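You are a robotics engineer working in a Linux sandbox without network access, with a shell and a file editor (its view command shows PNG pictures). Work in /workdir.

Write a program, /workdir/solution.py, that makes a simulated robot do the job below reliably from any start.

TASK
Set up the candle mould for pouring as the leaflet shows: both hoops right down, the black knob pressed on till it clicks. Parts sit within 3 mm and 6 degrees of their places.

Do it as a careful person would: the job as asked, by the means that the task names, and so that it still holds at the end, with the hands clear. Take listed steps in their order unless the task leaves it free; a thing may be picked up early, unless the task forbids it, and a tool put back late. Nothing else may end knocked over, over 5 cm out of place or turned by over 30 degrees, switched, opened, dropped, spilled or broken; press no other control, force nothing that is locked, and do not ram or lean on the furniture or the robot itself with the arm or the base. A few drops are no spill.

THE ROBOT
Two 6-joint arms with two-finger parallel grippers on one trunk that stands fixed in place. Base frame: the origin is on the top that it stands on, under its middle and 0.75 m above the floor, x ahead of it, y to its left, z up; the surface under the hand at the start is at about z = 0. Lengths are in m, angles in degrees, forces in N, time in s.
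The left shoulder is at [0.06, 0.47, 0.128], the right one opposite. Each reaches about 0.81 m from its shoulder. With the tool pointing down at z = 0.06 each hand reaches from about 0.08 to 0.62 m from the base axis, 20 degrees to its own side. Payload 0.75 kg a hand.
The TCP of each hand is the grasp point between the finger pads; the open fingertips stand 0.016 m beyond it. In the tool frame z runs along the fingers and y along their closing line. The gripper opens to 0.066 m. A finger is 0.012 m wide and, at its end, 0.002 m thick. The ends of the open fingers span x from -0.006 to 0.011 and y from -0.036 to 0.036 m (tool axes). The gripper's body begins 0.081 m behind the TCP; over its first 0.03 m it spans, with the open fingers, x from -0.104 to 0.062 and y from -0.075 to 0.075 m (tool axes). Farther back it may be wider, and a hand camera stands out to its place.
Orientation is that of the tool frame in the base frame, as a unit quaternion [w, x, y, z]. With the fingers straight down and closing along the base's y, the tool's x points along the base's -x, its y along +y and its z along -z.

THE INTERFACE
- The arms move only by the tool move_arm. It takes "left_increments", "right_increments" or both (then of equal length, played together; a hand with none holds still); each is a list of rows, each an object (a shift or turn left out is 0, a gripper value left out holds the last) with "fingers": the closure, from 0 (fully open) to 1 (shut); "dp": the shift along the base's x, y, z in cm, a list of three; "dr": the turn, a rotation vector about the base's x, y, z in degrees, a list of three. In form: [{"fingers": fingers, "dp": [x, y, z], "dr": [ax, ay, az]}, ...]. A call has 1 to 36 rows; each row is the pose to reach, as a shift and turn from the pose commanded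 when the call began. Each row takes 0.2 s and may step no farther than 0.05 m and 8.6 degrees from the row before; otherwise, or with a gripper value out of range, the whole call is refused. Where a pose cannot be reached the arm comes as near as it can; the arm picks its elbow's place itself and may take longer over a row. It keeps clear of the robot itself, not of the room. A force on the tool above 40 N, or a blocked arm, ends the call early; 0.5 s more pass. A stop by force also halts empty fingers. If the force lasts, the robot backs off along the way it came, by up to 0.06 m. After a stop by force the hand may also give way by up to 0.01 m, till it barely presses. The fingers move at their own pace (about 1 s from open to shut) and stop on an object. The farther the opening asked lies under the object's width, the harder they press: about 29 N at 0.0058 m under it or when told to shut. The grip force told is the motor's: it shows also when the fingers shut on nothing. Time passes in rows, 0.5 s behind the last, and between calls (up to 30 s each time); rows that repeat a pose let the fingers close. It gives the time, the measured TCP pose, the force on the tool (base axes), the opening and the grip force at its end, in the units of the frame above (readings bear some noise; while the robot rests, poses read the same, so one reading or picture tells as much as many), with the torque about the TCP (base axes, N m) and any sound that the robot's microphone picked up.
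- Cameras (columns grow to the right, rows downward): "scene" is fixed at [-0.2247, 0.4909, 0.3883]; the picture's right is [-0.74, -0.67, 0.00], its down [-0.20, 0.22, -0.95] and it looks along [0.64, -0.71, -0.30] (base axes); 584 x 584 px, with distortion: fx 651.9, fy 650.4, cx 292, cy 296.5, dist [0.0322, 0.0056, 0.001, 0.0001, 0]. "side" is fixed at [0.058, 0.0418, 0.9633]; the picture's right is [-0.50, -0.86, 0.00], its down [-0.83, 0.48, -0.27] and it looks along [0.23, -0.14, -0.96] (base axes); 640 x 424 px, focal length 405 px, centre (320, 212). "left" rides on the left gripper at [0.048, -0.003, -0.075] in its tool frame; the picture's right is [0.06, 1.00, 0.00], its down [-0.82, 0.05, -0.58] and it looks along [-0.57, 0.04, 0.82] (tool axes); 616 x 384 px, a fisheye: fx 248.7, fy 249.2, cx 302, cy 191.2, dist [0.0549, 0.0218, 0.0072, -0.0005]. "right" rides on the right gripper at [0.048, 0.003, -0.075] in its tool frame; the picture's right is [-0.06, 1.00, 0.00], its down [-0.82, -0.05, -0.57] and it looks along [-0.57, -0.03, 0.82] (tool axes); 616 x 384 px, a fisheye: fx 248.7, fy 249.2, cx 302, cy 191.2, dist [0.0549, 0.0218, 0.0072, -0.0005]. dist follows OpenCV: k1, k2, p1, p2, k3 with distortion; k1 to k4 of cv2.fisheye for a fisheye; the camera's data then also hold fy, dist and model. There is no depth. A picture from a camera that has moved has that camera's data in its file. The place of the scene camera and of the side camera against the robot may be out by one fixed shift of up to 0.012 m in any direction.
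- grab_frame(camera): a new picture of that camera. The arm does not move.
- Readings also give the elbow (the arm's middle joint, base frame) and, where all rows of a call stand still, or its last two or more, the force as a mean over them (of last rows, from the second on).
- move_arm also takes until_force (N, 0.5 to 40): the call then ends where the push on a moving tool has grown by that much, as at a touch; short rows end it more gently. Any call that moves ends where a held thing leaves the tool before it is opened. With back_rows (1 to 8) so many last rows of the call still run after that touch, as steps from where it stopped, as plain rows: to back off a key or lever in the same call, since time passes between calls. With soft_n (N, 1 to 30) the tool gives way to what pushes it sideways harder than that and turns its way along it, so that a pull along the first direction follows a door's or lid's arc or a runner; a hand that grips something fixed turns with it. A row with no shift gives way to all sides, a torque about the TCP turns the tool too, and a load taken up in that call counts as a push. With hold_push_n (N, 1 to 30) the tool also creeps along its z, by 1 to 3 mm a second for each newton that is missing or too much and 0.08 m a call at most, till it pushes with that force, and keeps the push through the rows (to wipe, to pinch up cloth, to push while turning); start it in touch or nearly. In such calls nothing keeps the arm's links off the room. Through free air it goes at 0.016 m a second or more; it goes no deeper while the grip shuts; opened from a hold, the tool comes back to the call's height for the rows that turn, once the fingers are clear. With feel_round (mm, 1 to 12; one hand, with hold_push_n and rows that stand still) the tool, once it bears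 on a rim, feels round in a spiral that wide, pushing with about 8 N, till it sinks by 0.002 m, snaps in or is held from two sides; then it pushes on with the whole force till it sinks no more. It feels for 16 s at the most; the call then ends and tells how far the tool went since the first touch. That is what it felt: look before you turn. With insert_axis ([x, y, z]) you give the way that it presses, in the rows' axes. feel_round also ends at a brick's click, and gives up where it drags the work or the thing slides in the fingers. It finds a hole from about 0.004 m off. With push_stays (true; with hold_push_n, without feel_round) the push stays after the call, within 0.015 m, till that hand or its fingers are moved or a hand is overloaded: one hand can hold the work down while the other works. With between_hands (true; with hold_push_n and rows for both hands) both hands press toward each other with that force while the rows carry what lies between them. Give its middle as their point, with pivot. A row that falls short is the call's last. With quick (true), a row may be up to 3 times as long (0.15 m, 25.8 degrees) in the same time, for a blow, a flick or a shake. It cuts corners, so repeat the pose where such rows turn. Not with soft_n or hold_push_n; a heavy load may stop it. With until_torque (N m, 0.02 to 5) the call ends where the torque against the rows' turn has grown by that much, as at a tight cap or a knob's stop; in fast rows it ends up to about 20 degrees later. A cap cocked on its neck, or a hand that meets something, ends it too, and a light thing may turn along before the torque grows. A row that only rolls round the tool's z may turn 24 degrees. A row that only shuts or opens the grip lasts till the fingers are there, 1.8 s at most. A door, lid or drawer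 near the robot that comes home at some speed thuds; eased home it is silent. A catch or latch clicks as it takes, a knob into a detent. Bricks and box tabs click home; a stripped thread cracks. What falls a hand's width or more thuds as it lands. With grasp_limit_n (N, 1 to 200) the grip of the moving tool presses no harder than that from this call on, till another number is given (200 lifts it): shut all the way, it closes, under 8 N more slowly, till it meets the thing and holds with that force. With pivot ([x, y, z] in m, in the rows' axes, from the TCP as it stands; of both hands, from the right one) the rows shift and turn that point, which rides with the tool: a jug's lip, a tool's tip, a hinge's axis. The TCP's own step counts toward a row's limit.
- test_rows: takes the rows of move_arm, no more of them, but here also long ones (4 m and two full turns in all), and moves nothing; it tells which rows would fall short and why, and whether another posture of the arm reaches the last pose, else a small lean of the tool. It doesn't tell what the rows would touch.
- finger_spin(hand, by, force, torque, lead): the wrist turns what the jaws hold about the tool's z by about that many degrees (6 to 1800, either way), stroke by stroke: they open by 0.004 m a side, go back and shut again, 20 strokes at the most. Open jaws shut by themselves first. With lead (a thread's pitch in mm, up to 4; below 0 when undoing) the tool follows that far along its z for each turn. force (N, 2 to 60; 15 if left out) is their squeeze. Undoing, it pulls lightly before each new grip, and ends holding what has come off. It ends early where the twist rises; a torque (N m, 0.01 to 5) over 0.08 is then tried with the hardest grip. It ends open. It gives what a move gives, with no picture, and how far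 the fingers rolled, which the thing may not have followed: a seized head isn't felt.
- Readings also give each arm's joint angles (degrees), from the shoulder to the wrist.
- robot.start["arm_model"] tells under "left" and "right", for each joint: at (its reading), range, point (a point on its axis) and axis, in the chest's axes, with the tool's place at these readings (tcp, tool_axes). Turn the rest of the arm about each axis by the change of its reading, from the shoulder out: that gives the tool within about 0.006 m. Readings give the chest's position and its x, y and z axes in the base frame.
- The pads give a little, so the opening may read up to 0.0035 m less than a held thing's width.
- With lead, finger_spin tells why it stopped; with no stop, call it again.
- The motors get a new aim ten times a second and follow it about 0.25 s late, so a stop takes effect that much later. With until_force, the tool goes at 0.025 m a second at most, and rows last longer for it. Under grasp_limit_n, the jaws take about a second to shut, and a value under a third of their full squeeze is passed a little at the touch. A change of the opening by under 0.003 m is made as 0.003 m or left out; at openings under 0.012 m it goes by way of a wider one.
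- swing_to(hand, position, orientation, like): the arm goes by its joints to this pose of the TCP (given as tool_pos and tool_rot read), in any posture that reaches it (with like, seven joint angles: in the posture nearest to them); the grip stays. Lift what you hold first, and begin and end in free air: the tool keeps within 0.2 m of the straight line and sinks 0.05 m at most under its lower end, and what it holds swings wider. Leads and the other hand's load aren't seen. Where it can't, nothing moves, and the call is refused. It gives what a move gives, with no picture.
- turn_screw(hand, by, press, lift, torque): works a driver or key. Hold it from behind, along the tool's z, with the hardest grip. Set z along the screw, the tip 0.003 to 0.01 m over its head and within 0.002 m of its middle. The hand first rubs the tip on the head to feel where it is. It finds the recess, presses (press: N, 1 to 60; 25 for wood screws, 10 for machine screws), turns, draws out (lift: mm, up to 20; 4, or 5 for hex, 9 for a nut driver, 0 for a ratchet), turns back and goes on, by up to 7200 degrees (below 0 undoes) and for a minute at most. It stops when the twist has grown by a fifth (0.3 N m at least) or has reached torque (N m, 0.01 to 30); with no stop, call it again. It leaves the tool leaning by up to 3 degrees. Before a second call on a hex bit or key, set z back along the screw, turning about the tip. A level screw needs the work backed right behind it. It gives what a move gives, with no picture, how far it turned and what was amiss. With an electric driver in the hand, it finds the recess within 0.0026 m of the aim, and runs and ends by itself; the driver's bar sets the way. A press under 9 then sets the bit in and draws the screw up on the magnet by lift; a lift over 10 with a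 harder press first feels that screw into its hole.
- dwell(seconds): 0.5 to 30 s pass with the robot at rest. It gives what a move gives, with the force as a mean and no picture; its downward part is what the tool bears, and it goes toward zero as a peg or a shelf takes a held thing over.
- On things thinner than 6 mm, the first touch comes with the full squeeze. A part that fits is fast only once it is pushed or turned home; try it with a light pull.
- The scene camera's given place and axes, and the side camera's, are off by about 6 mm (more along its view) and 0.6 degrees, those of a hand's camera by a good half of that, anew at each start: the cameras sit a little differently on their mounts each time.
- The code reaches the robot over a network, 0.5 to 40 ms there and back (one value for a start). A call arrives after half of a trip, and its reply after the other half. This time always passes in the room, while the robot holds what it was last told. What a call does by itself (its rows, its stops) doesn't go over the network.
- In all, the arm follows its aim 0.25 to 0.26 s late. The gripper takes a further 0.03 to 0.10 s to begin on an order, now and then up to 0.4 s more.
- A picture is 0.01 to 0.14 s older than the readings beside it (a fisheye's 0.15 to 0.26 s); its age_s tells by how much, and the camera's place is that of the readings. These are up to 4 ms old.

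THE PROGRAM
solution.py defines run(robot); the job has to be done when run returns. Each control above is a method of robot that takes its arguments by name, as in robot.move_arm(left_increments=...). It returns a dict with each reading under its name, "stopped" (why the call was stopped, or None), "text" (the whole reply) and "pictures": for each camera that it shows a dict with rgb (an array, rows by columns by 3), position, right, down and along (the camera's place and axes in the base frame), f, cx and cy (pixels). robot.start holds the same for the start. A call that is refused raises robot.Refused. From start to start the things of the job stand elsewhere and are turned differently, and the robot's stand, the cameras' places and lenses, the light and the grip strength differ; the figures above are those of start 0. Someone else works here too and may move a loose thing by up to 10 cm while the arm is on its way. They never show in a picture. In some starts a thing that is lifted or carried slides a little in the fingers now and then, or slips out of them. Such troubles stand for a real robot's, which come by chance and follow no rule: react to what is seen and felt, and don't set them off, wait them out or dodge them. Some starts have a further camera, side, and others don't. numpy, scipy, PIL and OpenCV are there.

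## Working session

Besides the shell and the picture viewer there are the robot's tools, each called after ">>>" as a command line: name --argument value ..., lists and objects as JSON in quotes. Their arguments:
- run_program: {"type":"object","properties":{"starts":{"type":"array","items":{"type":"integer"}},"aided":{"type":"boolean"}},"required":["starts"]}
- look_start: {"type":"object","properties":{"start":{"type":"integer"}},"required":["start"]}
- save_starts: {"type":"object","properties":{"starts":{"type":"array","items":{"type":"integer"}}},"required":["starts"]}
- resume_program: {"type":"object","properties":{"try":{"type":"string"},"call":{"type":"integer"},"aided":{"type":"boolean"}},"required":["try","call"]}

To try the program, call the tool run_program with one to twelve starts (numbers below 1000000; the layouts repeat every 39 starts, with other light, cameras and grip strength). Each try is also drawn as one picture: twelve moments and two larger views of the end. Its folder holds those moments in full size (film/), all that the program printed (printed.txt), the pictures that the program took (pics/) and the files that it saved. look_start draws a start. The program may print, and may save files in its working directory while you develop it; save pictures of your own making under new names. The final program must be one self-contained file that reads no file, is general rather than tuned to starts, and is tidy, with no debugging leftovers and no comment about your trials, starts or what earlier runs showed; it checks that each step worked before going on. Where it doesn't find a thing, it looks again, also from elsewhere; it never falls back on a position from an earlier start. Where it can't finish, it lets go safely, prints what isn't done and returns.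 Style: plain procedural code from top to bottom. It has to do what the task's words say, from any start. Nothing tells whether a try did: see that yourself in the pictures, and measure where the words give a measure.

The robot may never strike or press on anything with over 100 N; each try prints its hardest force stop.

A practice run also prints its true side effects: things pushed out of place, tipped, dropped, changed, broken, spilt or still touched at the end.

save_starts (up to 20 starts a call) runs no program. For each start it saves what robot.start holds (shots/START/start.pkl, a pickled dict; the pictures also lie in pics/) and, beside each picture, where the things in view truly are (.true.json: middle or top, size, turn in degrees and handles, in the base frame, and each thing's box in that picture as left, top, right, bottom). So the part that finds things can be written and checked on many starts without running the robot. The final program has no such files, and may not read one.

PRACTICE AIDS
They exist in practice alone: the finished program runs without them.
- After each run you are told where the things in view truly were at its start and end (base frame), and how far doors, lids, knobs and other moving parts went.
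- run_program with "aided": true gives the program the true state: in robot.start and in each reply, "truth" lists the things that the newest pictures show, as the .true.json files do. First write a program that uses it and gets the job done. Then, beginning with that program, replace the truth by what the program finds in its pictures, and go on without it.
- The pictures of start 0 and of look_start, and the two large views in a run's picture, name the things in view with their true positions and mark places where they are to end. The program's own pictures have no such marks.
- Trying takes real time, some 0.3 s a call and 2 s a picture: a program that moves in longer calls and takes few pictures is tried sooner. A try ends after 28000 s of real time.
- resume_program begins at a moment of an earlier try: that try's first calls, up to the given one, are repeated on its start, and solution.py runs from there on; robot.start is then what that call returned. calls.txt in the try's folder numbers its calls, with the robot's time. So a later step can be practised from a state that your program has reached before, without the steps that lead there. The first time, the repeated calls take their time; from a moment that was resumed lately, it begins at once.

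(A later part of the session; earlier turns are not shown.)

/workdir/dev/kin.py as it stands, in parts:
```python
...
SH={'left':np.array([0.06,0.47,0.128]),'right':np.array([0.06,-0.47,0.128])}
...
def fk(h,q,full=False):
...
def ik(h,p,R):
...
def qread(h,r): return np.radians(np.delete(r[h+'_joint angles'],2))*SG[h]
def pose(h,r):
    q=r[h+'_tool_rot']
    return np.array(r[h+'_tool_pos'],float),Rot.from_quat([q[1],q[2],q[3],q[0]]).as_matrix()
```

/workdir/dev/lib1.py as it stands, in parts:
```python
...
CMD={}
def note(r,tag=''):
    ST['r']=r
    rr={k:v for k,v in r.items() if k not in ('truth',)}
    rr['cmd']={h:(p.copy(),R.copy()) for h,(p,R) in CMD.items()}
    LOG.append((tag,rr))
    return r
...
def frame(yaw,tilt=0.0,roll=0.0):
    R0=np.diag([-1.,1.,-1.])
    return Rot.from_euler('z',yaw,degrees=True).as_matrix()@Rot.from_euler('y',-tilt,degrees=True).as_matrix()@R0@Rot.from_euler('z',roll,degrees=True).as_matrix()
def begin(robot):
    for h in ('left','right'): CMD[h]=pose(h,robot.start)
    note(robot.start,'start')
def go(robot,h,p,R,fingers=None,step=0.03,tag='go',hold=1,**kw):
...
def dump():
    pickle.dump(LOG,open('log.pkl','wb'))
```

```bash
cd /workdir; cat > dev/an2.py <<'E'
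import sys,pickle; sys.path.insert(0,'/workdir/dev')
from kin import *
np.set_printoptions(precision=2,suppress=True,linewidth=200)
def qbest(h,r):
    q=qread(h,r); p,R=pose(h,r); q0=q.copy()
    for _ in range(2):
        pf,Rf,J,e,w=fk(h,q,True)
        A=np.vstack([J[:3]/4e-5,J[3:]/6e-4,np.eye(6)/5e-4]); b=np.r_[(p-pf)/4e-5,Rot.from_matrix(R@Rf.T).as_rotvec()/6e-4,(q0-q)/5e-4]
        q=q+np.linalg.lstsq(A,b,rcond=None)[0]
    return q
if __name__=='__main__':
    L=pickle.load(open(sys.argv[1],'rb')); h='right'; last=None
    for tag,r in L:
        if 't' not in r: continue
        q=qbest(h,r); qc=ik(h,*r['cmd'][h])
        if tag.startswith(tuple(sys.argv[2:])): print(tag,np.degrees(qc-lc),np.degrees(q-last),np.degrees(qc-q),(fk(h,qread(h,r))[0]-pose(h,r)[0])*1e3)
        last=q; lc=qc
E
python3 dev/an2.py runs/007_start1/log.pkl stair | cut -d']' -f2-; python3 dev/an2.py runs/007_start1/log.pkl rand dwell | cut -d']' -f1-3 | head -48
```

```text
 [-0.    0.13 -0.21  0.03 -0.01 -0.04] [ 0.4   0.49 -1.45 -0.42  0.55  0.02] [ 0.12 -0.38  0.3 ]
 [ 0.03  0.08 -0.01  0.03  0.01  0.01] [ 0.47  0.51 -1.54 -0.35  0.64  0.11] [ 0.42 -0.56  0.08]
 [ 0.07  0.09 -0.16 -0.03  0.02 -0.02] [ 0.5   0.52 -1.48 -0.22  0.72  0.22] [ 0.29 -0.17  0.21]
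 [-0.01  0.18 -0.14  0.38  0.27  0.01] [ 0.61  0.44 -1.44 -0.5   0.55  0.31] [-0.57  0.32 -0.17]
 [ 0.07  0.11 -0.1  -0.01  0.04  0.09] [ 0.64  0.43 -1.44 -0.39  0.61  0.32] [-0.08  0.05 -0.07]
 [ 0.22  0.23 -0.22  0.03  0.14  0.21] [ 0.52  0.3  -1.32 -0.32  0.57  0.21] [-0.1  -0.35  0.04]
 [ 0.19  0.25 -0.32 -0.01  0.32 -0.03] [ 0.44  0.16 -1.09 -0.21  0.35  0.34] [-0.16 -0.19 -0.53]
 [ 0.    0.01 -0.    0.29  0.05  0.02] [ 0.54  0.24 -1.19 -0.4   0.4   0.43] [0.14 0.2  0.1 ]
 [ 0.11 -0.01 -0.    0.   -0.21  0.1 ] [ 0.53  0.36 -1.29 -0.3   0.71  0.43] [ 0.16  0.15 -0.02]
 [ 0.08  0.02 -0.01 -0.01 -0.02  0.09] [ 0.55  0.44 -1.38 -0.2   0.82  0.43] [-0.07  0.17  0.08]
 [ 0.01  0.22 -0.13  0.39  0.36  0.08] [ 0.64  0.31 -1.35 -0.48  0.56  0.45] [-0.24 -0.06  0.13]
 [ 0.11 -0.03 -0.01 -0.01 -0.09  0.15] [ 0.63  0.44 -1.43 -0.37  0.75  0.4 ] [-0.15 -0.07 -0.18]
 [ 0.19  0.3  -0.25  0.05  0.36  0.2 ] [ 0.54  0.24 -1.28 -0.32  0.49  0.3 ] [0.17 0.17 0.04]
 [ 0.2   0.12 -0.25 -0.02  0.04  0.2 ] [ 0.44  0.22 -1.13 -0.2   0.55  0.2 ] [-0.15 -0.11 -0.05]
 [-0.    0.25 -0.39  0.31  0.52  0.02] [ 0.54  0.07 -0.84 -0.41  0.13  0.28] [-0.03  0.03 -0.37]
 [ 0.13  0.05 -0.08  0.   -0.    0.17] [ 0.52  0.12 -0.86 -0.31  0.23  0.21] [ 0.12 -0.14  0.14]
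 [ 0.1  -0.03  0.    0.    0.02  0.1 ] [ 0.52  0.24 -0.96 -0.21  0.31  0.22] [ 0.18 -0.02 -0.06]
 [ 0.09  0.04 -0.01  0.02 -0.22  0.1 ] [ 0.53  0.3  -1.05 -0.13  0.63  0.22] [ 0.08 -0.17  0.21]
 [ 0.12  0.03 -0.02  0.29 -0.03  0.12] [ 0.51  0.38 -1.13 -0.33  0.76  0.2 ] [ 0.04 -0.41  0.35]
 [ 0.08 -0.    0.    0.03 -0.03 -0.03] [ 0.53  0.48 -1.24 -0.25  0.89  0.33] [-0.37 -0.19  0.36]
 [-0.01 -0.01  0.01 -0.    0.01 -0.  ] [ 0.44  0.39 -1.15 -0.35  0.78  0.23] [-0.37 -0.09  0.36]
 [0. 0. 0. 0. 0. 0.] [ 0.34  0.29 -1.05 -0.45  0.68  0.13] [-0.37 -0.09  0.36]
 [-0.01  0.03 -0.04  0.04  0.21 -0.  ] [ 0.25  0.16 -0.91 -0.59  0.37  0.03] [-0.32 -0.12 -0.43]
 [0. 0. 0. 0. 0. 0.] [ 0.15  0.06 -0.81 -0.69  0.27 -0.07] [-0.32 -0.12 -0.43]
 [ 0.    0.01  0.01 -0.   -0.01 -0.  ] [ 0.05 -0.06 -0.72 -0.79  0.18 -0.17] [-0.32 -0.12 -0.23]
 [-0.    0.02 -0.03 -0.48  0.07  0.03] [-0.05 -0.18 -0.6  -0.41  0.01 -0.31] [0.01 0.22 0.32]
 [-0.    0.01 -0.   -0.01 -0.16 -0.12] [-0.14 -0.29 -0.49 -0.5   0.06 -0.28] [-0.17  0.09  0.4 ]
 [-0.18 -0.05  0.03  0.03 -0.2  -0.19] [-0.07 -0.34 -0.42 -0.63  0.16 -0.19] [-0.04 -0.21 -0.43]
 [-0.13  0.03  0.01 -0.03  0.03 -0.11] [-0.03 -0.47 -0.33 -0.7   0.03 -0.18] [-0.3   0.08 -0.13]
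 [-0.04  0.01 -0.01 -0.37 -0.14  0.02] [-0.09 -0.58 -0.22 -0.43  0.07 -0.3 ] [ 0.02 -0.44 -0.08]
 [-0.13 -0.04  0.12 -0.03 -0.17 -0.17] [-0.06 -0.64 -0.23 -0.5   0.14 -0.23] [-0.08 -0.04 -0.31]
 [-0.01  0.01  0.05 -0.   -0.06 -0.  ] [-0.15 -0.75 -0.18 -0.6   0.1  -0.32] [ 0.04  0.23 -0.02]
 [-0.21 -0.    0.02 -0.01  0.01 -0.21] [-0.04 -0.85 -0.1  -0.69 -0.01 -0.22] [0.01 0.39 0.08]
 [-0.03 -0.02  0.48 -0.46 -0.5  -0.14] [-0.11 -0.92 -0.48 -0.34  0.39 -0.18] [ 0.54 -0.12 -0.26]
 [-0.01 -0.02  0.09 -0.07 -0.07 -0.01] [-0.21 -1.   -0.47 -0.37  0.37 -0.27] [ 0.06 -0.26  0.35]
 [-0.12 -0.02 -0.02 -0.01  0.01 -0.11] [-0.18 -1.08 -0.35 -0.46  0.25 -0.26] [-0.11 -0.08  0.05]
 [-0.17  0.02 -0.03  0.01 -0.02 -0.19] [-0.11 -1.2  -0.22 -0.57  0.18 -0.17] [-0.05 -0.43  0.05]
 [-0.17 -0.04  0.02  0.03  0.24 -0.19] [-0.04 -1.26 -0.14 -0.69 -0.16 -0.09] [-0.27  0.11 -0.13]
 [-0.03 -0.22  0.32 -0.39 -0.5   0.01] [-0.11 -1.14 -0.36 -0.4   0.24 -0.2 ] [-0.34  0.36 -0.19]
 [ 0.01 -0.08  0.09 -0.05 -0.   -0.04] [-0.22 -1.16 -0.35 -0.46  0.14 -0.26] [-0.43  0.32 -0.08]
 [-0.23  0.03 -0.02  0.02 -0.02 -0.27] [-0.09 -1.28 -0.23 -0.58  0.06 -0.09] [-0.06 -0.27  0.02]
 [-0.18 -0.   -0.01  0.01 -0.02 -0.13] [-0.01 -1.38 -0.12 -0.69 -0.02 -0.05] [-0.63  0.1  -0.08]
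 [ 0.02 -0.21  0.08 -0.41 -0.34 -0.07] [-0.13 -1.27 -0.09 -0.38  0.22 -0.09] [ 0.46 -0.2   0.23]
 [-0.09 -0.03  0.04  0.   -0.03  0.01] [-0.14 -1.33 -0.03 -0.48  0.15 -0.19] [ 0.39 -0.46 -0.39]
 [-0.24  0.01  0.02 -0.02  0.   -0.22] [-0.   -1.44  0.04 -0.57  0.05 -0.08] [ 0.12 -0.14 -0.19]
 [-0.07 -0.03  0.03 -0.02 -0.01 -0.09] [-0.03 -1.51  0.11 -0.65 -0.05 -0.09] [-0.37  0.26  0.53]
 [ 0.02 -0.46  0.57 -0.34 -0.6  -0.01] [-0.15 -1.15 -0.36 -0.41  0.45 -0.18] [-0.1   0.05 -0.11]
 [-0.01 -0.02  0.03 -0.   -0.01 -0.  ] [-0.24 -1.22 -0.29 -0.51  0.37 -0.28] [-0.19  0.04  0.71]
 [-0.21 -0.04  0.05 -0.   -0.02 -0.2 ] [-0.14 -1.29 -0.24 -0.61  0.29 -0.17] [-0.36 -0.07  0.09]
 [-0.14 -0.04  0.03 -0.    0.15 -0.18] [-0.09 -1.34 -0.17 -0.71  0.03 -0.1 ] [ 0.23 -0.12 -0.11]
 [-0.01 -0.19  0.02 -0.29 -0.3  -0.02] [-0.18 -1.25 -0.09 -0.52  0.24 -0.18] [ 0.21 -0.04  0.03]
 [-0.16 -0.09  0.1  -0.02 -0.01 -0.13] [-0.12 -1.26 -0.08 -0.6   0.15 -0.16] [-0.27  0.28  0.13]
 [-0.15 -0.05  0.03  0.02 -0.02 -0.18] [-0.07 -1.31 -0.01 -0.72  0.07 -0.08] [-0.06 -0.24 -0.69]
 [-0.11  0.02  0.   -0.06 -0.02 -0.11] [-0.06 -1.44  0.09 -0.75 -0.02 -0.07] [-0.09 -0.32 -0.49]
 [-0.08 -0.05  0.06 -0.34  0.15 -0.1 ] [-0.09 -1.48  0.13 -0.51 -0.27 -0.07] [ 0.15 -0.14  0.25]
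 [-0.1  -0.39  0.31 -0.04 -0.39 -0.1 ] [-0.09 -1.19 -0.08 -0.58  0.03 -0.07] [ 0.09 -0.06  0.35]
 [-0.23 -0.01  0.1  -0.   -0.09 -0.27] [ 0.04 -1.28 -0.08 -0.67  0.02  0.11] [-0.07  0.17  0.23]
 [-0.01 -0.03  0.05 -0.29  0.03 -0.02] [-0.04 -1.35 -0.03 -0.48 -0.11  0.02] [0.1  0.47 0.25]
 [-0.03 -0.04  0.04  0.01 -0.02 -0.01] [-0.11 -1.41  0.03 -0.6  -0.19 -0.07] [ 0.4  -0.11 -0.37]
 [-0.06 -0.36  0.28 -0.33 -0.43 -0.15] [-0.15 -1.16 -0.15 -0.37  0.14 -0.01] [-0.2   0.11 -0.13]
rand0 [ 2.55  1.08 -3.84  0.07  3.25  3.65] [ 2.1   0.04 -2.72  0.02  2.89  2.96] [ 0.3  -0.11 -1.27 -0.32  0.5   0.68
dwell [0. 0. 0. 0. 0. 0.] [ 0.02 -0.   -0.1   0.03 -0.01  0.23] [ 0.28 -0.11 -1.17 -0.35  0.51  0.45
rand1 [-0.12  1.84  2.01  3.67  0.01 -3.64] [-0.03  1.64  0.82  3.55  0.43 -2.91] [ 0.19  0.08  0.02 -0.23  0.09 -0.28
rand2 [ 1.   -2.78  0.74 -3.04  0.19  2.15] [ 0.62 -1.38  0.89 -2.56  0.26  1.35] [ 0.56 -1.33 -0.12 -0.71  0.02  0.53
rand0 [-2.23  1.56 -2.81 -0.21 -0.77  0.42] [-1.58 -0.06 -1.5  -0.6  -0.97  0.43] [-0.09  0.29 -1.43 -0.31  0.22  0.52
rand1 [ 1.26 -0.16  3.88  3.43  0.06  0.01] [ 0.73  0.19  2.92  3.39 -0.18  0.11] [ 0.44 -0.06 -0.47 -0.28  0.47  0.43
rand2 [ 0.29  0.02 -3.45 -1.04 -0.64 -1.36] [ 0.18  0.06 -2.89 -0.91 -0.3  -0.89] [ 0.55 -0.1  -1.03 -0.4   0.13 -0.05
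dwell [0. 0. 0. 0. 0. 0.] [ 0.04  0.02 -0.12 -0.03 -0.02  0.02] [ 0.51 -0.11 -0.91 -0.37  0.15 -0.07
rand0 [-0.81  2.    3.2  -1.45  0.18  0.05] [-0.18  1.26  2.94 -1.35 -0.13 -0.1 ] [-0.13  0.63 -0.66 -0.47  0.46  0.08
rand1 [ 0.43 -2.21 -2.17  2.13 -1.38  1.21] [-0.02 -0.37 -1.73  2.11 -1.04  0.64] [ 0.32 -1.2  -1.1  -0.46  0.12  0.64
rand2 [-2.04  1.98  1.58 -2.6   2.6  -2.26] [-1.6   0.54  0.76 -2.54  2.35 -1.56] [-0.12  0.24 -0.28 -0.52  0.36 -0.06
rand0 [ 1.01 -2.73 -1.35  2.23 -2.58 -0.03] [ 0.45 -1.09 -0.77  2.04 -2.1   0.02] [ 0.44 -1.4  -0.85 -0.33 -0.12 -0.11
rand1 [ 0.27  0.19 -1.44 -0.86  0.27  2.48] [ 0.32 -0.08 -1.39 -0.78 -0.15  1.95] [ 0.4  -1.13 -0.91 -0.42  0.3   0.42
dwell [0. 0. 0. 0. 0. 0.] [ 0.01 -0.07 -0.04  0.02 -0.06  0.01] [ 0.38 -1.06 -0.87 -0.44  0.36  0.42
rand2 [-0.82  2.97  1.1  -1.9   1.32  1.02] [-0.22  1.84  0.6  -1.96  1.59  1.07] [-0.22  0.07 -0.38 -0.38  0.1   0.36
rand0 [ 0.96  0.05  0.54  1.28 -0.04  0.27] [ 0.32  0.02  0.41  1.   -0.23  0.34] [ 0.43  0.1  -0.24 -0.1   0.29  0.3 
rand1 [ 2.03 -1.98  1.03  0.29 -0.36 -0.84] [ 2.06 -0.64  0.98  0.57 -0.38 -0.2 ] [ 0.4  -1.24 -0.2  -0.39  0.3  -0.34
rand2 [-2.14  1.1  -0.19  1.74 -1.66 -0.23] [-1.57 -0.08  0.11  1.5  -1.27 -0.42] [-0.17 -0.05 -0.49 -0.15 -0.08 -0.15
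rand0 [ 2.05  0.93 -2.79 -0.27  3.47  0.91] [ 1.43  0.71 -2.19 -0.03  2.92  0.33] [ 0.45  0.17 -1.09 -0.39  0.47  0.44
dwell [0. 0. 0. 0. 0. 0.] [ 0.03  0.19 -0.4   0.03  0.38 -0.03] [ 0.42 -0.02 -0.69 -0.42  0.09  0.46
rand1 [-3.11  0.02  3.5  -0.17 -2.   -2.9 ] [-2.66 -0.02  2.92 -0.01 -1.98 -2.11] [-0.03  0.02 -0.11 -0.58  0.07 -0.33
rand2 [ 2.61 -0.2  -2.5  -1.13 -0.15  2.79] [ 2.05  0.09 -1.5  -1.19 -0.54  1.92] [ 0.54 -0.27 -1.1  -0.52  0.46  0.55
rand0 [-3.05 -0.77  1.39 -2.04  1.11 -3.66] [-2.74 -0.08  0.79 -2.08  0.94 -3.1 ] [ 0.23 -0.95 -0.5  -0.49  0.63 -0.01
rand1 [ 2.87 -0.88  1.26  0.15  0.49  0.2 ] [ 2.68 -0.74  1.15  0.01  0.68 -0.08] [ 0.42 -1.09 -0.4  -0.34  0.43  0.27
rand2 [-1.65 -0.33  0.15  1.98 -2.33  0.7 ] [-1.15 -0.15  0.1   1.89 -1.81  0.19] [-0.08 -1.27 -0.34 -0.24 -0.08  0.79
dwell [0. 0. 0. 0. 0. 0.] [-0.03 -0.04 -0.07  0.02  0.02  0.11] [-0.05 -1.23 -0.27 -0.26 -0.11  0.68
rand0 [ 2.18 -0.82 -3.37 -1.1   1.31  1.25] [ 1.78 -0.61 -2.9  -0.8   1.22  1.37] [ 0.34 -1.43 -0.74 -0.55 -0.02  0.55
rand1 [-0.31  1.34  0.66  0.5   0.93  0.29] [-0.03  0.03  0.11  0.3   0.77  0.39] [ 0.06 -0.12 -0.2  -0.35  0.13  0.46
rand2 [ 0.6  -0.76  1.06  0.72  0.12 -1.92] [ 0.22 -0.03  0.71  0.61  0.21 -1.03] [ 0.43 -0.86  0.15 -0.23  0.04 -0.44
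rand0 [-2.21  2.16 -2.04  0.92 -1.73  2.74] [-1.81  0.85 -0.21  1.02 -2.18  1.67] [ 0.03  0.46 -1.69 -0.34  0.5   0.63
rand1 [-1.59 -2.18  0.14 -0.68 -0.57 -0.51] [-1.39 -0.62 -0.81 -0.61 -0.37  0.08] [-0.16 -1.1  -0.73 -0.41  0.29  0.04
dwell [0. 0. 0. 0. 0. 0.] [-0.03 -0.06 -0.01 -0.02 -0.03  0.03] [-0.13 -1.04 -0.72 -0.39  0.32  0.01
rand2 [ 3.74 -0.95  3.14 -2.37  0.43 -1.09] [ 3.17 -0.74  2.51 -2.24  0.49 -1.02] [ 0.43 -1.25 -0.08 -0.52  0.27 -0.06
rand0 [-1.82  3.4  -0.36  1.   -0.44  1.73] [-1.35  1.96  0.    0.73 -0.32  1.1 ] [-0.04  0.18 -0.44 -0.26  0.14  0.57
rand1 [ 1.57 -1.86 -1.73  2.74  0.18 -2.72] [ 0.97 -0.41 -0.99  2.9   0.06 -1.89] [ 0.56 -1.27 -1.18 -0.41  0.26 -0.26
rand2 [-0.    1.21  1.29 -0.15  2.44  2.26] [ 0.1  -0.14  0.48  0.02  2.23  1.39] [ 0.46  0.07 -0.36 -0.58  0.47  0.61
rand0 [-0.08 -2.26 -2.11 -1.15 -0.84 -2.32] [ 0.01 -1.08 -0.99 -1.27 -0.79 -1.59] [ 0.37 -1.1  -1.47 -0.46  0.41 -0.12
dwell [0. 0. 0. 0. 0. 0.] [ 0.03 -0.09 -0.29 -0.09 -0.01 -0.05] [ 0.34 -1.01 -1.18 -0.38  0.42 -0.07
rand1 [-1.86  2.65  1.68 -0.37 -2.08  1.44] [-1.37  1.48  0.58 -0.43 -1.68  0.85] [-0.15  0.16 -0.09 -0.31  0.03  0.52
rand2 [ 0.51 -3.29  1.68 -0.03 -0.75  0.99] [ 0.   -1.9   1.78 -0.02 -1.01  0.99] [ 0.36 -1.22 -0.18 -0.31  0.29  0.51
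rand0 [ 1.82  2.   -2.65 -1.54  2.66 -2.31] [ 1.86  0.74 -1.97 -1.32  2.81 -1.49] [ 0.32  0.04 -0.86 -0.53  0.14 -0.31
rand1 [-1.6   0.05  2.57 -0.46 -0.69  2.2 ] [-1.25 -0.02  1.76 -0.39 -0.79  1.2 ] [-0.04  0.11 -0.05 -0.6   0.25  0.69
rand2 [-1.6  -0.86 -3.6   2.61 -1.65 -1.4 ] [-1.48 -0.02 -2.9   2.22 -1.24 -0.56] [-0.15 -0.73 -0.75 -0.21 -0.17 -0.14
dwell [0. 0. 0. 0. 0. 0.] [ 0.   -0.01 -0.17 -0.04 -0.05 -0.  ] [-0.16 -0.71 -0.58 -0.17 -0.12 -0.14
rand0 [ 2.79  0.34  3.4   0.16  3.31 -1.07] [ 2.26  0.05  2.82  0.4   2.79 -1.24] [ 0.37 -0.43  0.   -0.41  0.4   0.03
rand1 [-3.2  -1.61 -0.18 -0.53 -1.68  0.14] [-3.   -0.7   0.39 -0.37 -1.37  0.03] [ 0.17 -1.33 -0.56 -0.56  0.1   0.14
rand2 [ 2.4   0.99 -0.63 -0.69  0.04  2.5 ] [ 2.02  0.06 -0.12 -0.81 -0.44  1.97] [ 0.55 -0.4  -1.07 -0.44  0.59  0.67
rand0 [-2.32  1.04 -2.05  1.39 -0.07  0.8 ] [-1.73  0.48 -2.06  0.86  0.43  0.98] [-0.05  0.17 -1.06  0.09  0.08  0.49
```

```bash
cd /workdir; (cat dev/kin.py dev/lib1.py | sed 's/^def pose(h,r):/def pose0(h,r):/'; cat <<'E'
def goq(robot,h,qs,tag='q'):
    p0,R0=CMD[h]; rows=[]
    for q in qs:
        p,R=fk(h,q)
        rows.append({'dp':((p-p0)*100).tolist(),'dr':Rot.from_matrix(R@R0.T).as_rotvec(degrees=True).tolist()})
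    CMD[h]=(p,R)
    return note(robot.move_arm(**{h+'_increments':rows}),tag)
def run(robot):
    begin(robot)
    go(robot,'left',[0.3,0.3,0.25],frame(-30))
    h='right'
    go(robot,h,[0.365,-0.115,0.22],frame(45))
    q=ik(h,*CMD[h]); D=np.radians; E=np.eye(6)
    for tag,v,w in(('a',E[3],0),('b',E[3],1.5),('c',-E[3],0.8),('d',np.array([1,1,-1,1,1,1]),1.5),('e',-np.array([1,1,-1,1,1,1]),1.5),('f',E[4],1.5),('g',E[4],0),('h',E[0],0),('i',E[1],0)):
        for k in range(30 if tag=='e' else 14):
            q=q+D(0.1)*v
            goq(robot,h,[q+D(w)*E[5],q,q],tag)
    dump()
E
) > solution.py
```

```text
(no output)
```

>>> run_program --starts '[1]'

```text
start 1: the program ran to its end; ended at 161 s after 144 calls; force stops 0; side effects: none; picture: runs/008_start1/film.png
truly, at the start (base frame, m): wick pin middle [0.43, -0.009, 0.087], turned -45.0 degrees; mould half middle [0.286, 0.071, 0.059], turned -8.0 degrees; mould half middle [0.196, -0.203, 0.059], turned 141.0 degrees; large hoop middle [0.198, -0.299, 0.017], turned -140.0 degrees; small hoop middle [0.176, -0.39, 0.017], turned -95.0 degrees; pouring collar middle [0.436, -0.23, 0.023], turned -32.0 degrees; centring bar middle [0.436, -0.467, 0.016], turned -50.0 degrees; wick knob middle [0.407, 0.062, 0.02], turned -43.0 degrees; tea towel middle [0.372, 0.4, 0.003], its own corners [[0.486, 0.567, 0.001], [0.481, 0.565, 0.003], [0.482, 0.559, 0.004], [0.482, 0.554, 0.006]], 26% lying open; mould base middle [0.315, -0.215, 0.022], turned -90.0 degrees; mould kit board middle [0.335, -0.215, 0.011], turned -90.0 degrees; ball finial middle [0.41, -0.26, 0.672], turned -90.0 degrees; folded pink t-shirt middle [0.545, 0.55, 0.66], turned -91.0 degrees; mould leaflet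 middle [0.62, -0.215, 0.133], turned -90.0 degrees; folded pink t-shirt middle [0.542, 0.545, 0.681], turned -89.0 degrees; pillar candle middle [0.41, -0.18, 0.695], turned -90.0 degrees
truly, at the end (base frame, m): wick pin middle [0.43, -0.009, 0.087], turned -45.0 degrees; mould half middle [0.286, 0.071, 0.059], turned -8.0 degrees; mould half middle [0.196, -0.203, 0.059], turned 141.0 degrees; large hoop middle [0.198, -0.299, 0.017], turned -140.0 degrees; small hoop middle [0.176, -0.39, 0.017], turned -95.0 degrees; pouring collar middle [0.436, -0.23, 0.023], turned -32.0 degrees; centring bar middle [0.436, -0.467, 0.016], turned -50.0 degrees; wick knob middle [0.407, 0.062, 0.02], turned -43.0 degrees; mould base middle [0.315, -0.215, 0.022], turned -90.0 degrees; mould kit board middle [0.335, -0.215, 0.011], turned -90.0 degrees; tea towel middle [0.372, 0.4, 0.003], its own corners [[0.486, 0.567, 0.001], [0.481, 0.565, 0.003], [0.482, 0.559, 0.004], [0.482, 0.554, 0.006]], 26% lying open; mould leaflet middle [0.62, -0.215, 0.133], turned -90.0 degrees
```

```bash
cd /workdir; python3 dev/an2.py runs/008_start1/log.pkl a b c d e f 'g' h i 2>&1 | grep -v '^go' | awk -F'[][]' '{print $1,$4,"|",$6}' | head -150
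```

```text
a   0.01  0.04 -0.12  0.04  0.02 -0.04 |  0.29  0.48 -1.43 -0.42  0.43 -0.08
a   0.01  0.19 -0.2   0.   -0.03  0.   |  0.28  0.29 -1.23 -0.32  0.45 -0.09
a   0.01  0.02 -0.05  0.    0.03  0.   |  0.27  0.27 -1.18 -0.23  0.43 -0.09
a  -0.    0.02 -0.03  0.03 -0.02 -0.   |  0.28  0.25 -1.15 -0.16  0.45 -0.09
a   0.01  0.02 -0.03  0.    0.01  0.   |  0.27  0.23 -1.11 -0.06  0.43 -0.09
a  -0.   -0.01  0.01  0.02 -0.04  0.   |  0.27  0.24 -1.12  0.02  0.47 -0.09
a   0.01  0.19 -0.18  0.29  0.45 -0.08 |  0.27  0.05 -0.95 -0.17  0.02 -0.01
a  -0.    0.03 -0.06 -0.    0.02 -0.   |  0.27  0.02 -0.88 -0.07  0.   -0.01
a   0.01 -0.   -0.02  0.   -0.    0.   |  0.26  0.02 -0.87  0.03  0.01 -0.01
a   0.01 -0.   -0.05  0.37 -0.04 -0.1  |  0.25  0.02 -0.82 -0.24  0.05  0.09
a   0.01 -0.    0.   -0.02 -0.03  0.   |  0.24  0.03 -0.82 -0.12  0.08  0.09
a   0.02  0.02 -0.05  0.35  0.03  0.02 |  0.22  0.01 -0.78 -0.37  0.05  0.06
a   0.01  0.01 -0.01  0.   -0.01  0.   |  0.22  0.   -0.76 -0.28  0.06  0.06
a  -0.01  0.01 -0.01 -0.   -0.01 -0.   |  0.23 -0.01 -0.76 -0.17  0.06  0.06
b  -0.02  0.04 -0.01  0.41 -0.16  0.63 |  0.25 -0.04 -0.74 -0.48  0.23 -0.57
b  -0.01  0.01 -0.01  0.02  0.09 -0.   |  0.25 -0.05 -0.73 -0.4   0.13 -0.57
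b  -0.01  0.   -0.11  0.    0.38 -0.08 |  0.26 -0.05 -0.62 -0.31 -0.25 -0.49
b   0.01  0.01  0.04  0.1  -0.58  0.08 |  0.25 -0.06 -0.67 -0.3   0.33 -0.57
b   0.04 -0.    0.05  0.3   0.18 -0.37 |  0.22 -0.05 -0.72 -0.5   0.15 -0.2 
b  -0.01  0.03 -0.05  0.    0.24  0.33 |  0.22 -0.09 -0.67 -0.41 -0.08 -0.53
b   0.   -0.03  0.04 -0.01 -0.4  -0.05 |  0.22 -0.06 -0.71 -0.3   0.32 -0.48
b   0.02 -0.04  0.05  0.33  0.18 -0.2  |  0.2  -0.02 -0.76 -0.53  0.14 -0.28
b  -0.01  0.01  0.02  0.02 -0.19  0.22 |  0.21 -0.04 -0.77 -0.45  0.33 -0.5 
b  -0.02  0.04  0.02 -0.01 -0.09 -0.11 |  0.23 -0.07 -0.79 -0.34  0.42 -0.39
b   0.01  0.01  0.07 -0.   -0.11  0.16 |  0.22 -0.08 -0.86 -0.23  0.53 -0.55
b  -0.02 -0.03  0.08  0.27  0.1  -0.05 |  0.25 -0.05 -0.94 -0.4   0.43 -0.49
b   0.    0.   -0.02 -0.01  0.28 -0.04 |  0.24 -0.05 -0.93 -0.29  0.15 -0.46
b   0.02  0.04 -0.03  0.33  0.01 -0.1  |  0.23 -0.08 -0.89 -0.52  0.14 -0.36
c   0.01  0.01 -0.01 -0.03  0.01 -0.16 |  0.21 -0.09 -0.88 -0.59  0.13 -0.2 
c   0.04 -0.02  0.13 -0.02 -0.4   0.07 |  0.17 -0.07 -1.01 -0.67  0.52 -0.27
c  -0.06 -0.03  0.05 -0.37  0.1  -0.16 |  0.23 -0.03 -1.06 -0.4   0.43 -0.11
c  -0.01  0.05 -0.06 -0.01  0.51  0.06 |  0.24 -0.09 -0.99 -0.5  -0.08 -0.17
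c   0.01 -0.01  0.    0.    0.01  0.11 |  0.23 -0.07 -0.99 -0.6  -0.09 -0.28
c  -0.01 -0.   -0.04 -0.    0.06 -0.   |  0.24 -0.07 -0.96 -0.7  -0.15 -0.28
c   0.03  0.   -0.06 -0.4  -0.32 -0.11 |  0.2  -0.08 -0.9  -0.4   0.18 -0.17
c  -0.01 -0.    0.02  0.02 -0.18  0.1  |  0.21 -0.08 -0.92 -0.52  0.36 -0.26
c  0. 0. 0. 0. 0. 0. |  0.21 -0.08 -0.92 -0.62  0.36 -0.26
c   0.01 -0.01  0.01 -0.04  0.09  0.   |  0.2  -0.07 -0.92 -0.68  0.26 -0.27
c  -0.    0.02 -0.02 -0.38  0.06 -0.18 |  0.2  -0.09 -0.91 -0.4   0.2  -0.09
c  -0.01 -0.   -0.02 -0.   -0.    0.1  |  0.21 -0.09 -0.89 -0.49  0.21 -0.19
c   0.    0.01 -0.01  0.01 -0.01  0.12 |  0.21 -0.09 -0.88 -0.6   0.21 -0.31
c  0. 0. 0. 0. 0. 0. |  0.21 -0.09 -0.88 -0.7   0.21 -0.31
d  -0.01 -0.03 -0.02  0.01  0.18  0.06 |  0.31  0.03 -0.97 -0.61  0.13 -0.27
d  -0.01  0.04 -0.13  0.    0.28  0.22 |  0.42  0.09 -0.94 -0.52 -0.05 -0.39
d   0.    0.04 -0.02 -0.01 -0.28  0.06 |  0.52  0.15 -1.02 -0.41  0.33 -0.35
d   0.22 -0.01 -0.06  0.02  0.11  0.15 |  0.4   0.26 -1.06 -0.32  0.32 -0.4 
d   0.17  0.21 -0.12 -0.03  0.03  0.39 |  0.33  0.15 -1.04 -0.2   0.39 -0.69
d  -0.03 -0.01  0.03  0.32 -0.03 -0.38 |  0.45  0.27 -1.17 -0.42  0.51 -0.21
d   0.06  0.23 -0.23 -0.05  0.45  0.19 |  0.5   0.13 -1.04 -0.27  0.16 -0.3 
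d   0.13  0.    0.02  0.24 -0.01 -0.02 |  0.46  0.23 -1.16 -0.42  0.27 -0.18
d   0.02  0.28 -0.27 -0.    0.29  0.34 |  0.54  0.05 -0.99 -0.31  0.08 -0.42
d   0.26  0.03 -0.02  0.29 -0.03 -0.15 |  0.38  0.12 -1.07 -0.5   0.21 -0.17
d   0.04 -0.02 -0.01 -0.02 -0.14  0.01 |  0.44  0.25 -1.16 -0.39  0.45 -0.08
d   0.12  0.28 -0.41 -0.02  0.29  0.17 |  0.42  0.06 -0.85 -0.27  0.26 -0.15
d   0.04  0.24 -0.22  0.3   0.4   0.22 |  0.48 -0.08 -0.73 -0.47 -0.04 -0.27
d   0.2   0.    0.01  0.   -0.29  0.3  |  0.38  0.02 -0.84 -0.38  0.35 -0.47
e   0.01 -0.02  0.    0.   -0.04 -0.34 |  0.27 -0.06 -0.74 -0.48  0.28 -0.23
e   0.01  0.03  0.03 -0.02  0.03 -0.04 |  0.16 -0.19 -0.67 -0.56  0.15 -0.29
e  -0.    0.01  0.02 -0.03 -0.3  -0.23 |  0.06 -0.3  -0.58 -0.63  0.35 -0.16
e  -0.04 -0.04  0.28 -0.33 -0.29 -0.1  | -0.   -0.36 -0.77 -0.4   0.54 -0.16
e  -0.02  0.01 -0.01  0.02  0.1  -0.19 | -0.08 -0.47 -0.66 -0.52  0.34 -0.08
e  -0.16 -0.    0.   -0.06  0.02  0.1  | -0.03 -0.57 -0.56 -0.56  0.22 -0.28
e  -0.04  0.01 -0.02  0.04  0.09 -0.3  | -0.09 -0.68 -0.45 -0.7   0.03 -0.08
e  -0.05 -0.05  0.62 -0.41 -0.68  0.23 | -0.14 -0.73 -0.97 -0.38  0.61 -0.41
e  -0.16 -0.05  0.02 -0.    0.18 -0.45 | -0.08 -0.78 -0.89 -0.48  0.33 -0.07
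e  -0.03  0.01 -0.02  0.02 -0.13  0.25 | -0.15 -0.89 -0.77 -0.6   0.37 -0.42
e  -0.24 -0.   -0.03 -0.02  0.15 -0.54 | -0.01 -0.99 -0.64 -0.68  0.12  0.02
e  -0.01 -0.08  0.09 -0.36 -0.15  0.41 | -0.1  -1.01 -0.63 -0.43  0.17 -0.49
e  -0.08 -0.22  0.25 -0.02 -0.25 -0.48 | -0.12 -0.89 -0.78 -0.51  0.32 -0.11
e  -0.1   0.01 -0.05  0.01  0.05  0.12 | -0.13 -0.99 -0.63 -0.61  0.17 -0.33
e  -0.18 -0.03  0.02 -0.17 -0.04 -0.32 | -0.04 -1.07 -0.55 -0.55  0.11 -0.11
e  -0.11 -0.01 -0.02 -0.   -0.35  0.07 | -0.04 -1.16 -0.44 -0.64  0.37 -0.29
e  -0.05 -0.1   0.1  -0.45  0.12 -0.28 | -0.09 -1.16 -0.44 -0.29  0.15 -0.11
e  -0.12 -0.15  0.01  0.05 -0.1   0.18 | -0.07 -1.11 -0.34 -0.44  0.15 -0.39
e  -0.09 -0.05  0.11  0.   -0.06 -0.1  | -0.09 -1.16 -0.35 -0.55  0.11 -0.39
e  -0.19 -0.01  0.02  0.01  0.08 -0.08 |  0.   -1.24 -0.27 -0.65 -0.07 -0.42
e  -0.03 -0.27  0.28 -0.39 -0.43 -0.47 | -0.07 -1.08 -0.45 -0.37  0.26 -0.04
e  -0.07 -0.03  0.   -0.01  0.02  0.24 | -0.1  -1.15 -0.35 -0.46  0.14 -0.38
e  -0.15 -0.02  0.01  0.01 -0.02  0.   | -0.05 -1.23 -0.26 -0.57  0.06 -0.48
e  -0.09 -0.07  0.09  0.    0.01 -0.5  | -0.06 -1.27 -0.24 -0.67 -0.05 -0.08
e  -0.01 -0.49  0.5  -0.39 -0.5  -0.01 | -0.14 -0.88 -0.64 -0.38  0.35 -0.17
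e  -0.09  0.   -0.02  0.02  0.16  0.11 | -0.15 -0.98 -0.51 -0.51  0.09 -0.38
e  -0.19 -0.18  0.17 -0.02 -0.35 -0.14 | -0.06 -0.9  -0.58 -0.58  0.33 -0.34
e  -0.08 -0.02  0.15  0.02 -0.13 -0.03 | -0.08 -0.97 -0.64 -0.7   0.36 -0.41
e  -0.01 -0.05 -0.   -0.29  0.32 -0.34 | -0.17 -1.02 -0.53 -0.51 -0.06 -0.18
e  -0.1  -0.04  0.02 -0.02 -0.1   0.12 | -0.17 -1.08 -0.46 -0.59 -0.05 -0.4 
f  -0.12 -0.02 -0.01  0.02  0.11 -0.   | -0.06 -1.06 -0.45 -0.61 -0.07 -0.39
f  -0.   -0.   -0.03 -0.03 -0.11 -0.33 | -0.06 -1.06 -0.42 -0.58  0.14 -0.07
f  -0.02 -0.01 -0.02  0.    0.29  0.36 | -0.03 -1.05 -0.4  -0.59 -0.04 -0.43
f  -0.02 -0.04  0.03  0.03  0.1  -0.43 | -0.01 -1.01 -0.42 -0.62 -0.04  0.01
f  -0.02 -0.01 -0.   -0.    0.08  0.32 |  0.   -1.   -0.42 -0.62 -0.02 -0.31
f  -0.   -0.01  0.   -0.01  0.01 -0.27 |  0.   -0.98 -0.43 -0.61  0.07 -0.04
f  -0.   -0.01 -0.01  0.    0.    0.1  |  0.   -0.98 -0.42 -0.61  0.17 -0.15
f  -0.02 -0.02  0.13  0.   -0.08  0.04 |  0.02 -0.96 -0.54 -0.61  0.34 -0.18
f  -0.01 -0.06  0.1  -0.01  0.26 -0.21 |  0.03 -0.89 -0.64 -0.6   0.18  0.02
f  -0.01 -0.02 -0.    0.    0.01  0.32 |  0.04 -0.87 -0.64 -0.6   0.27 -0.3 
f  -0.   -0.01  0.   -0.01  0.01 -0.33 |  0.04 -0.86 -0.64 -0.6   0.36  0.03
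f  -0.02  0.01  0.02  0.01  0.03  0.09 |  0.06 -0.87 -0.66 -0.61  0.43 -0.06
f  -0.01 -0.01  0.01 -0.03  0.41  0.1  |  0.07 -0.86 -0.67 -0.58  0.12 -0.16
f  -0.01 -0.03  0.01  0.03 -0.01 -0.27 |  0.08 -0.82 -0.68 -0.61  0.23  0.11
g  -0.01 -0.03  0.03 -0.   -0.03 -0.01 |  0.1  -0.79 -0.71 -0.61  0.36  0.11
g  -0.01 -0.01  0.   -0.    0.01 -0.   |  0.11 -0.78 -0.71 -0.6   0.45  0.12
g  -0.03 -0.01  0.   -0.01  0.58 -0.01 |  0.13 -0.77 -0.72 -0.59 -0.03  0.13
g   0.    0.01 -0.05 -0.    0.04  0.   |  0.13 -0.78 -0.66 -0.59  0.03  0.13
g  -0.01 -0.02 -0.01 -0.01  0.01 -0.01 |  0.15 -0.76 -0.65 -0.58  0.12  0.13
g   0.   -0.01 -0.01 -0.01 -0.07  0.04 |  0.14 -0.75 -0.64 -0.57  0.29  0.09
g   0.02 -0.07  0.08  0.01  0.01  0.01 |  0.13 -0.68 -0.72 -0.58  0.38  0.08
g  -0.04  0.01 -0.02  0.02  0.48 -0.12 |  0.16 -0.69 -0.7  -0.6   0.01  0.2 
g  -0.   -0.01 -0.01 -0.02 -0.1  -0.   |  0.16 -0.68 -0.69 -0.58  0.2   0.2 
g  -0.01  0.    0.    0.02  0.   -0.   |  0.18 -0.68 -0.69 -0.6   0.3   0.2 
g  -0.01 -0.01  0.   -0.    0.01 -0.   |  0.18 -0.66 -0.69 -0.6   0.39  0.2 
g  -0.02 -0.03  0.03  0.01  0.14 -0.01 |  0.2  -0.64 -0.72 -0.62  0.36  0.21
g  -0.01 -0.02  0.03 -0.   -0.01 -0.   |  0.21 -0.61 -0.75 -0.61  0.47  0.21
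g   0.01 -0.03  0.01  0.    0.03  0.   |  0.2  -0.58 -0.77 -0.62  0.54  0.21
h  -0.01 -0.01  0.01 -0.    0.01 -0.   |  0.31 -0.57 -0.78 -0.61  0.54  0.21
h   0.   -0.03  0.06  0.   -0.02  0.   |  0.41 -0.54 -0.83 -0.61  0.56  0.21
h  0. 0. 0. 0. 0. 0. |  0.51 -0.54 -0.83 -0.61  0.56  0.21
h  -0.02  0.01 -0.02  0.01  0.31 -0.08 |  0.63 -0.55 -0.81 -0.63  0.24  0.3 
h  -0.   -0.01 -0.01  0.    0.    0.   |  0.73 -0.54 -0.81 -0.63  0.24  0.3 
h   0.01  0.01 -0.03  0.    0.04  0.   |  0.82 -0.55 -0.77 -0.63  0.2   0.29
h   0.16 -0.03 -0.03 -0.01  0.01 -0.02 |  0.76 -0.52 -0.74 -0.62  0.18  0.32
h   0.01 -0.02  0.01  0.   -0.03  0.   |  0.85 -0.5  -0.75 -0.62  0.21  0.31
h   0.17 -0.01  0.05  0.02  0.09  0.01 |  0.78 -0.49 -0.8  -0.64  0.12  0.3 
h   0.18 -0.   -0.03  0.   -0.01  0.03 |  0.7  -0.49 -0.76 -0.65  0.13  0.27
h   0.01 -0.01 -0.01  0.01  0.    0.01 |  0.78 -0.48 -0.75 -0.65  0.13  0.27
h   0.18  0.03 -0.01 -0.01 -0.31 -0.03 |  0.7  -0.51 -0.75 -0.64  0.43  0.3 
h   0.02 -0.04  0.02 -0.05  0.22 -0.04 |  0.78 -0.47 -0.77 -0.59  0.22  0.33
h   0.05  0.01 -0.01  0.02 -0.01  0.02 |  0.83 -0.48 -0.76 -0.61  0.23  0.31
i   0.01 -0.01  0.    0.    0.01  0.   |  0.82 -0.37 -0.76 -0.62  0.22  0.31
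i   0.08  0.01  0.02 -0.03 -0.03 -0.03 |  0.73 -0.27 -0.78 -0.59  0.25  0.33
i   0.01 -0.01  0.02  0.   -0.05  0.   |  0.73 -0.16 -0.81 -0.59  0.3   0.33
i  -0.02 -0.02  0.05  0.04 -0.05 -0.01 |  0.74 -0.04 -0.86 -0.63  0.35  0.34
i   0.02  0.01  0.01 -0.03  0.01  0.01 |  0.72  0.05 -0.87 -0.59  0.33  0.33
i   0.01  0.01 -0.    0.   -0.01  0.   |  0.71  0.14 -0.86 -0.59  0.34  0.33
i  -0.    0.    0.01  0.02 -0.12 -0.   |  0.72  0.24 -0.87 -0.62  0.46  0.33
i  0.   0.01 0.   0.02 0.03 0.   |  0.72  0.33 -0.88 -0.64  0.43  0.33
i   0.04  0.11 -0.01 -0.01  0.29  0.02 |  0.67  0.32 -0.87 -0.63  0.14  0.31
i   0.01  0.03 -0.02  0.   -0.03  0.   |  0.67  0.38 -0.85 -0.63  0.17  0.3 
i  -0.03  0.01  0.03  0.01 -0.18 -0.01 |  0.69  0.48 -0.88 -0.64  0.35  0.32
i   0.03  0.04  0.03 -0.06 -0.03  0.01 |  0.66  0.53 -0.91 -0.59  0.38  0.3 
i  0.01 0.33 0.   0.02 0.34 0.   |  0.65  0.3  -0.92 -0.6   0.03  0.3 
i  -0.    0.04 -0.02  0.02 -0.11 -0.   |  0.65  0.37 -0.89 -0.62  0.14  0.3 
```

```bash
cd /workdir; cat > dev/an3.py <<'E'
import sys,pickle; sys.path.insert(0,'/workdir/dev')
from kin import *; from an2 import qbest
from scipy.optimize import least_squares
np.set_printoptions(precision=3,suppress=True,linewidth=200)
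def grav(h,q):
    p,R,J,e,w=fk(h,q,True); S=SH[h]
    ms=[((S+e)/2,0.8,2),((e+w)/2,0.75,3),(w+R[:,2]*0.09,0.9,6)]
    pt=[S,S,e,w,w,w]
    return np.array([sum(np.cross(c-pt[i],[0,0,-9.81*m])@J[3:,i] for c,m,k in ms if i<k) for i in range(6)])
for run in('007_start1','007_start2'):
    L=pickle.load(open(f'runs/{run}/log.pkl','rb')); h='right'
    s=L[0][1]; print(s['right_tool_pos'],s['right_tool_rot'],s['right_joint angles'])
    p0,R0=pose(h,s); print('vertical offset',Rot.from_matrix(R0.T@np.diag([-1,1,-1.])).as_rotvec(degrees=True))
    D=[]
    for (t0,r0),(t,r) in zip(L,L[1:]):
        if t in('edge','far'):
            q=qbest(h,r); d=q-qbest(h,r0)
            D.append((q,np.sign(d),np.abs(d)>np.radians(.4),r['cmd'][h],grav(h,q),t))
    def res(x,raw=False):
        out=[]
        for q,sg,ok,(pc,Rc),g,t in D:
            qc=ik(h,pc+x[:3]*1e-3,Rc@Rot.from_rotvec(x[3:6],degrees=True).as_matrix())
            e=np.degrees((qc-q+np.pi)%(2*np.pi)-np.pi)
            out.append((e-(-x[6:12]*g+sg*(x[12:18]+x[18:24]*np.abs(g))))*ok)
        return np.array(out) if raw else np.r_[np.ravel(out),x*0.02]
    x=least_squares(res,np.zeros(24),loss='soft_l1',f_scale=.3).x
    print(x.reshape(4,6)); r=res(x,True)
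    for tt in('edge','far'):
        m=np.array([d[5]==tt for d in D]); print(tt,np.sqrt((r[m]**2).sum(0)/np.sum([d[2] for d in D if d[5]==tt],0)))
    print(np.mean([d[4] for d in D],0),np.std([d[4] for d in D],0))
    q=qbest(h,s); print('start e',np.degrees(ik(h,p0+x[:3]*1e-3,R0@Rot.from_rotvec(x[3:6],degrees=True).as_matrix())-q),grav(h,q), p0+x[:3]*1e-3)
E
python3 dev/an3.py
```

```text
[0.2829, -0.3089, 0.3035] [-0.007, -0.001, 1.0, -0.004] [35.8, -13.8, 0.0, 90.4, 0.1, 104.4, 35.7]
vertical offset [-0.458 -0.802  0.115]
[[ 0.16   0.071  4.501 -0.476 -0.716  0.01 ]
 [ 0.     0.158  0.148  0.559  0.189 -0.   ]
 [ 0.273  0.203  0.271  0.143  0.084  0.327]
 [ 0.     0.066  0.051  0.278 -0.047  0.   ]]
edge [0.12  0.123 0.122 0.152 0.136 0.149]
far [0.206 0.18  0.234 0.173 0.184 0.232]
[ 0.     3.963  3.771 -0.05   0.057 -0.   ] [0.    2.104 0.126 0.114 0.126 0.   ]
start e [ 0.011 -0.317 -0.59  -0.028  0.039  0.015] [ 0.     3.364  3.637 -0.001 -0.013 -0.   ] [ 0.283 -0.309  0.308]
[0.29, -0.3577, 0.2743] [-0.006, -0.002, 1.0, -0.003] [26.1, -18.4, 0.0, 100.3, 0.0, 99.0, 25.9]
vertical offset [-0.344 -0.688  0.229]
[[ 0.799  0.393  3.914 -0.316 -0.647  0.051]
 [-0.     0.15   0.153  0.443  0.411 -0.   ]
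 [ 0.259  0.205 -0.998  0.073  0.157  0.364]
 [ 0.     0.067  0.376  0.588 -0.505  0.   ]]
edge [0.23  0.168 0.244 0.14  0.18  0.233]
far [0.262 0.281 0.432 0.18  0.297 0.27 ]
[ 0.     3.972  3.771 -0.048  0.057 -0.   ] [0.    2.106 0.127 0.113 0.127 0.   ]
start e [-0.028 -0.211 -0.576  0.028  0.032 -0.019] [ 0.     2.934  3.703  0.    -0.011  0.   ] [ 0.291 -0.357  0.278]
```

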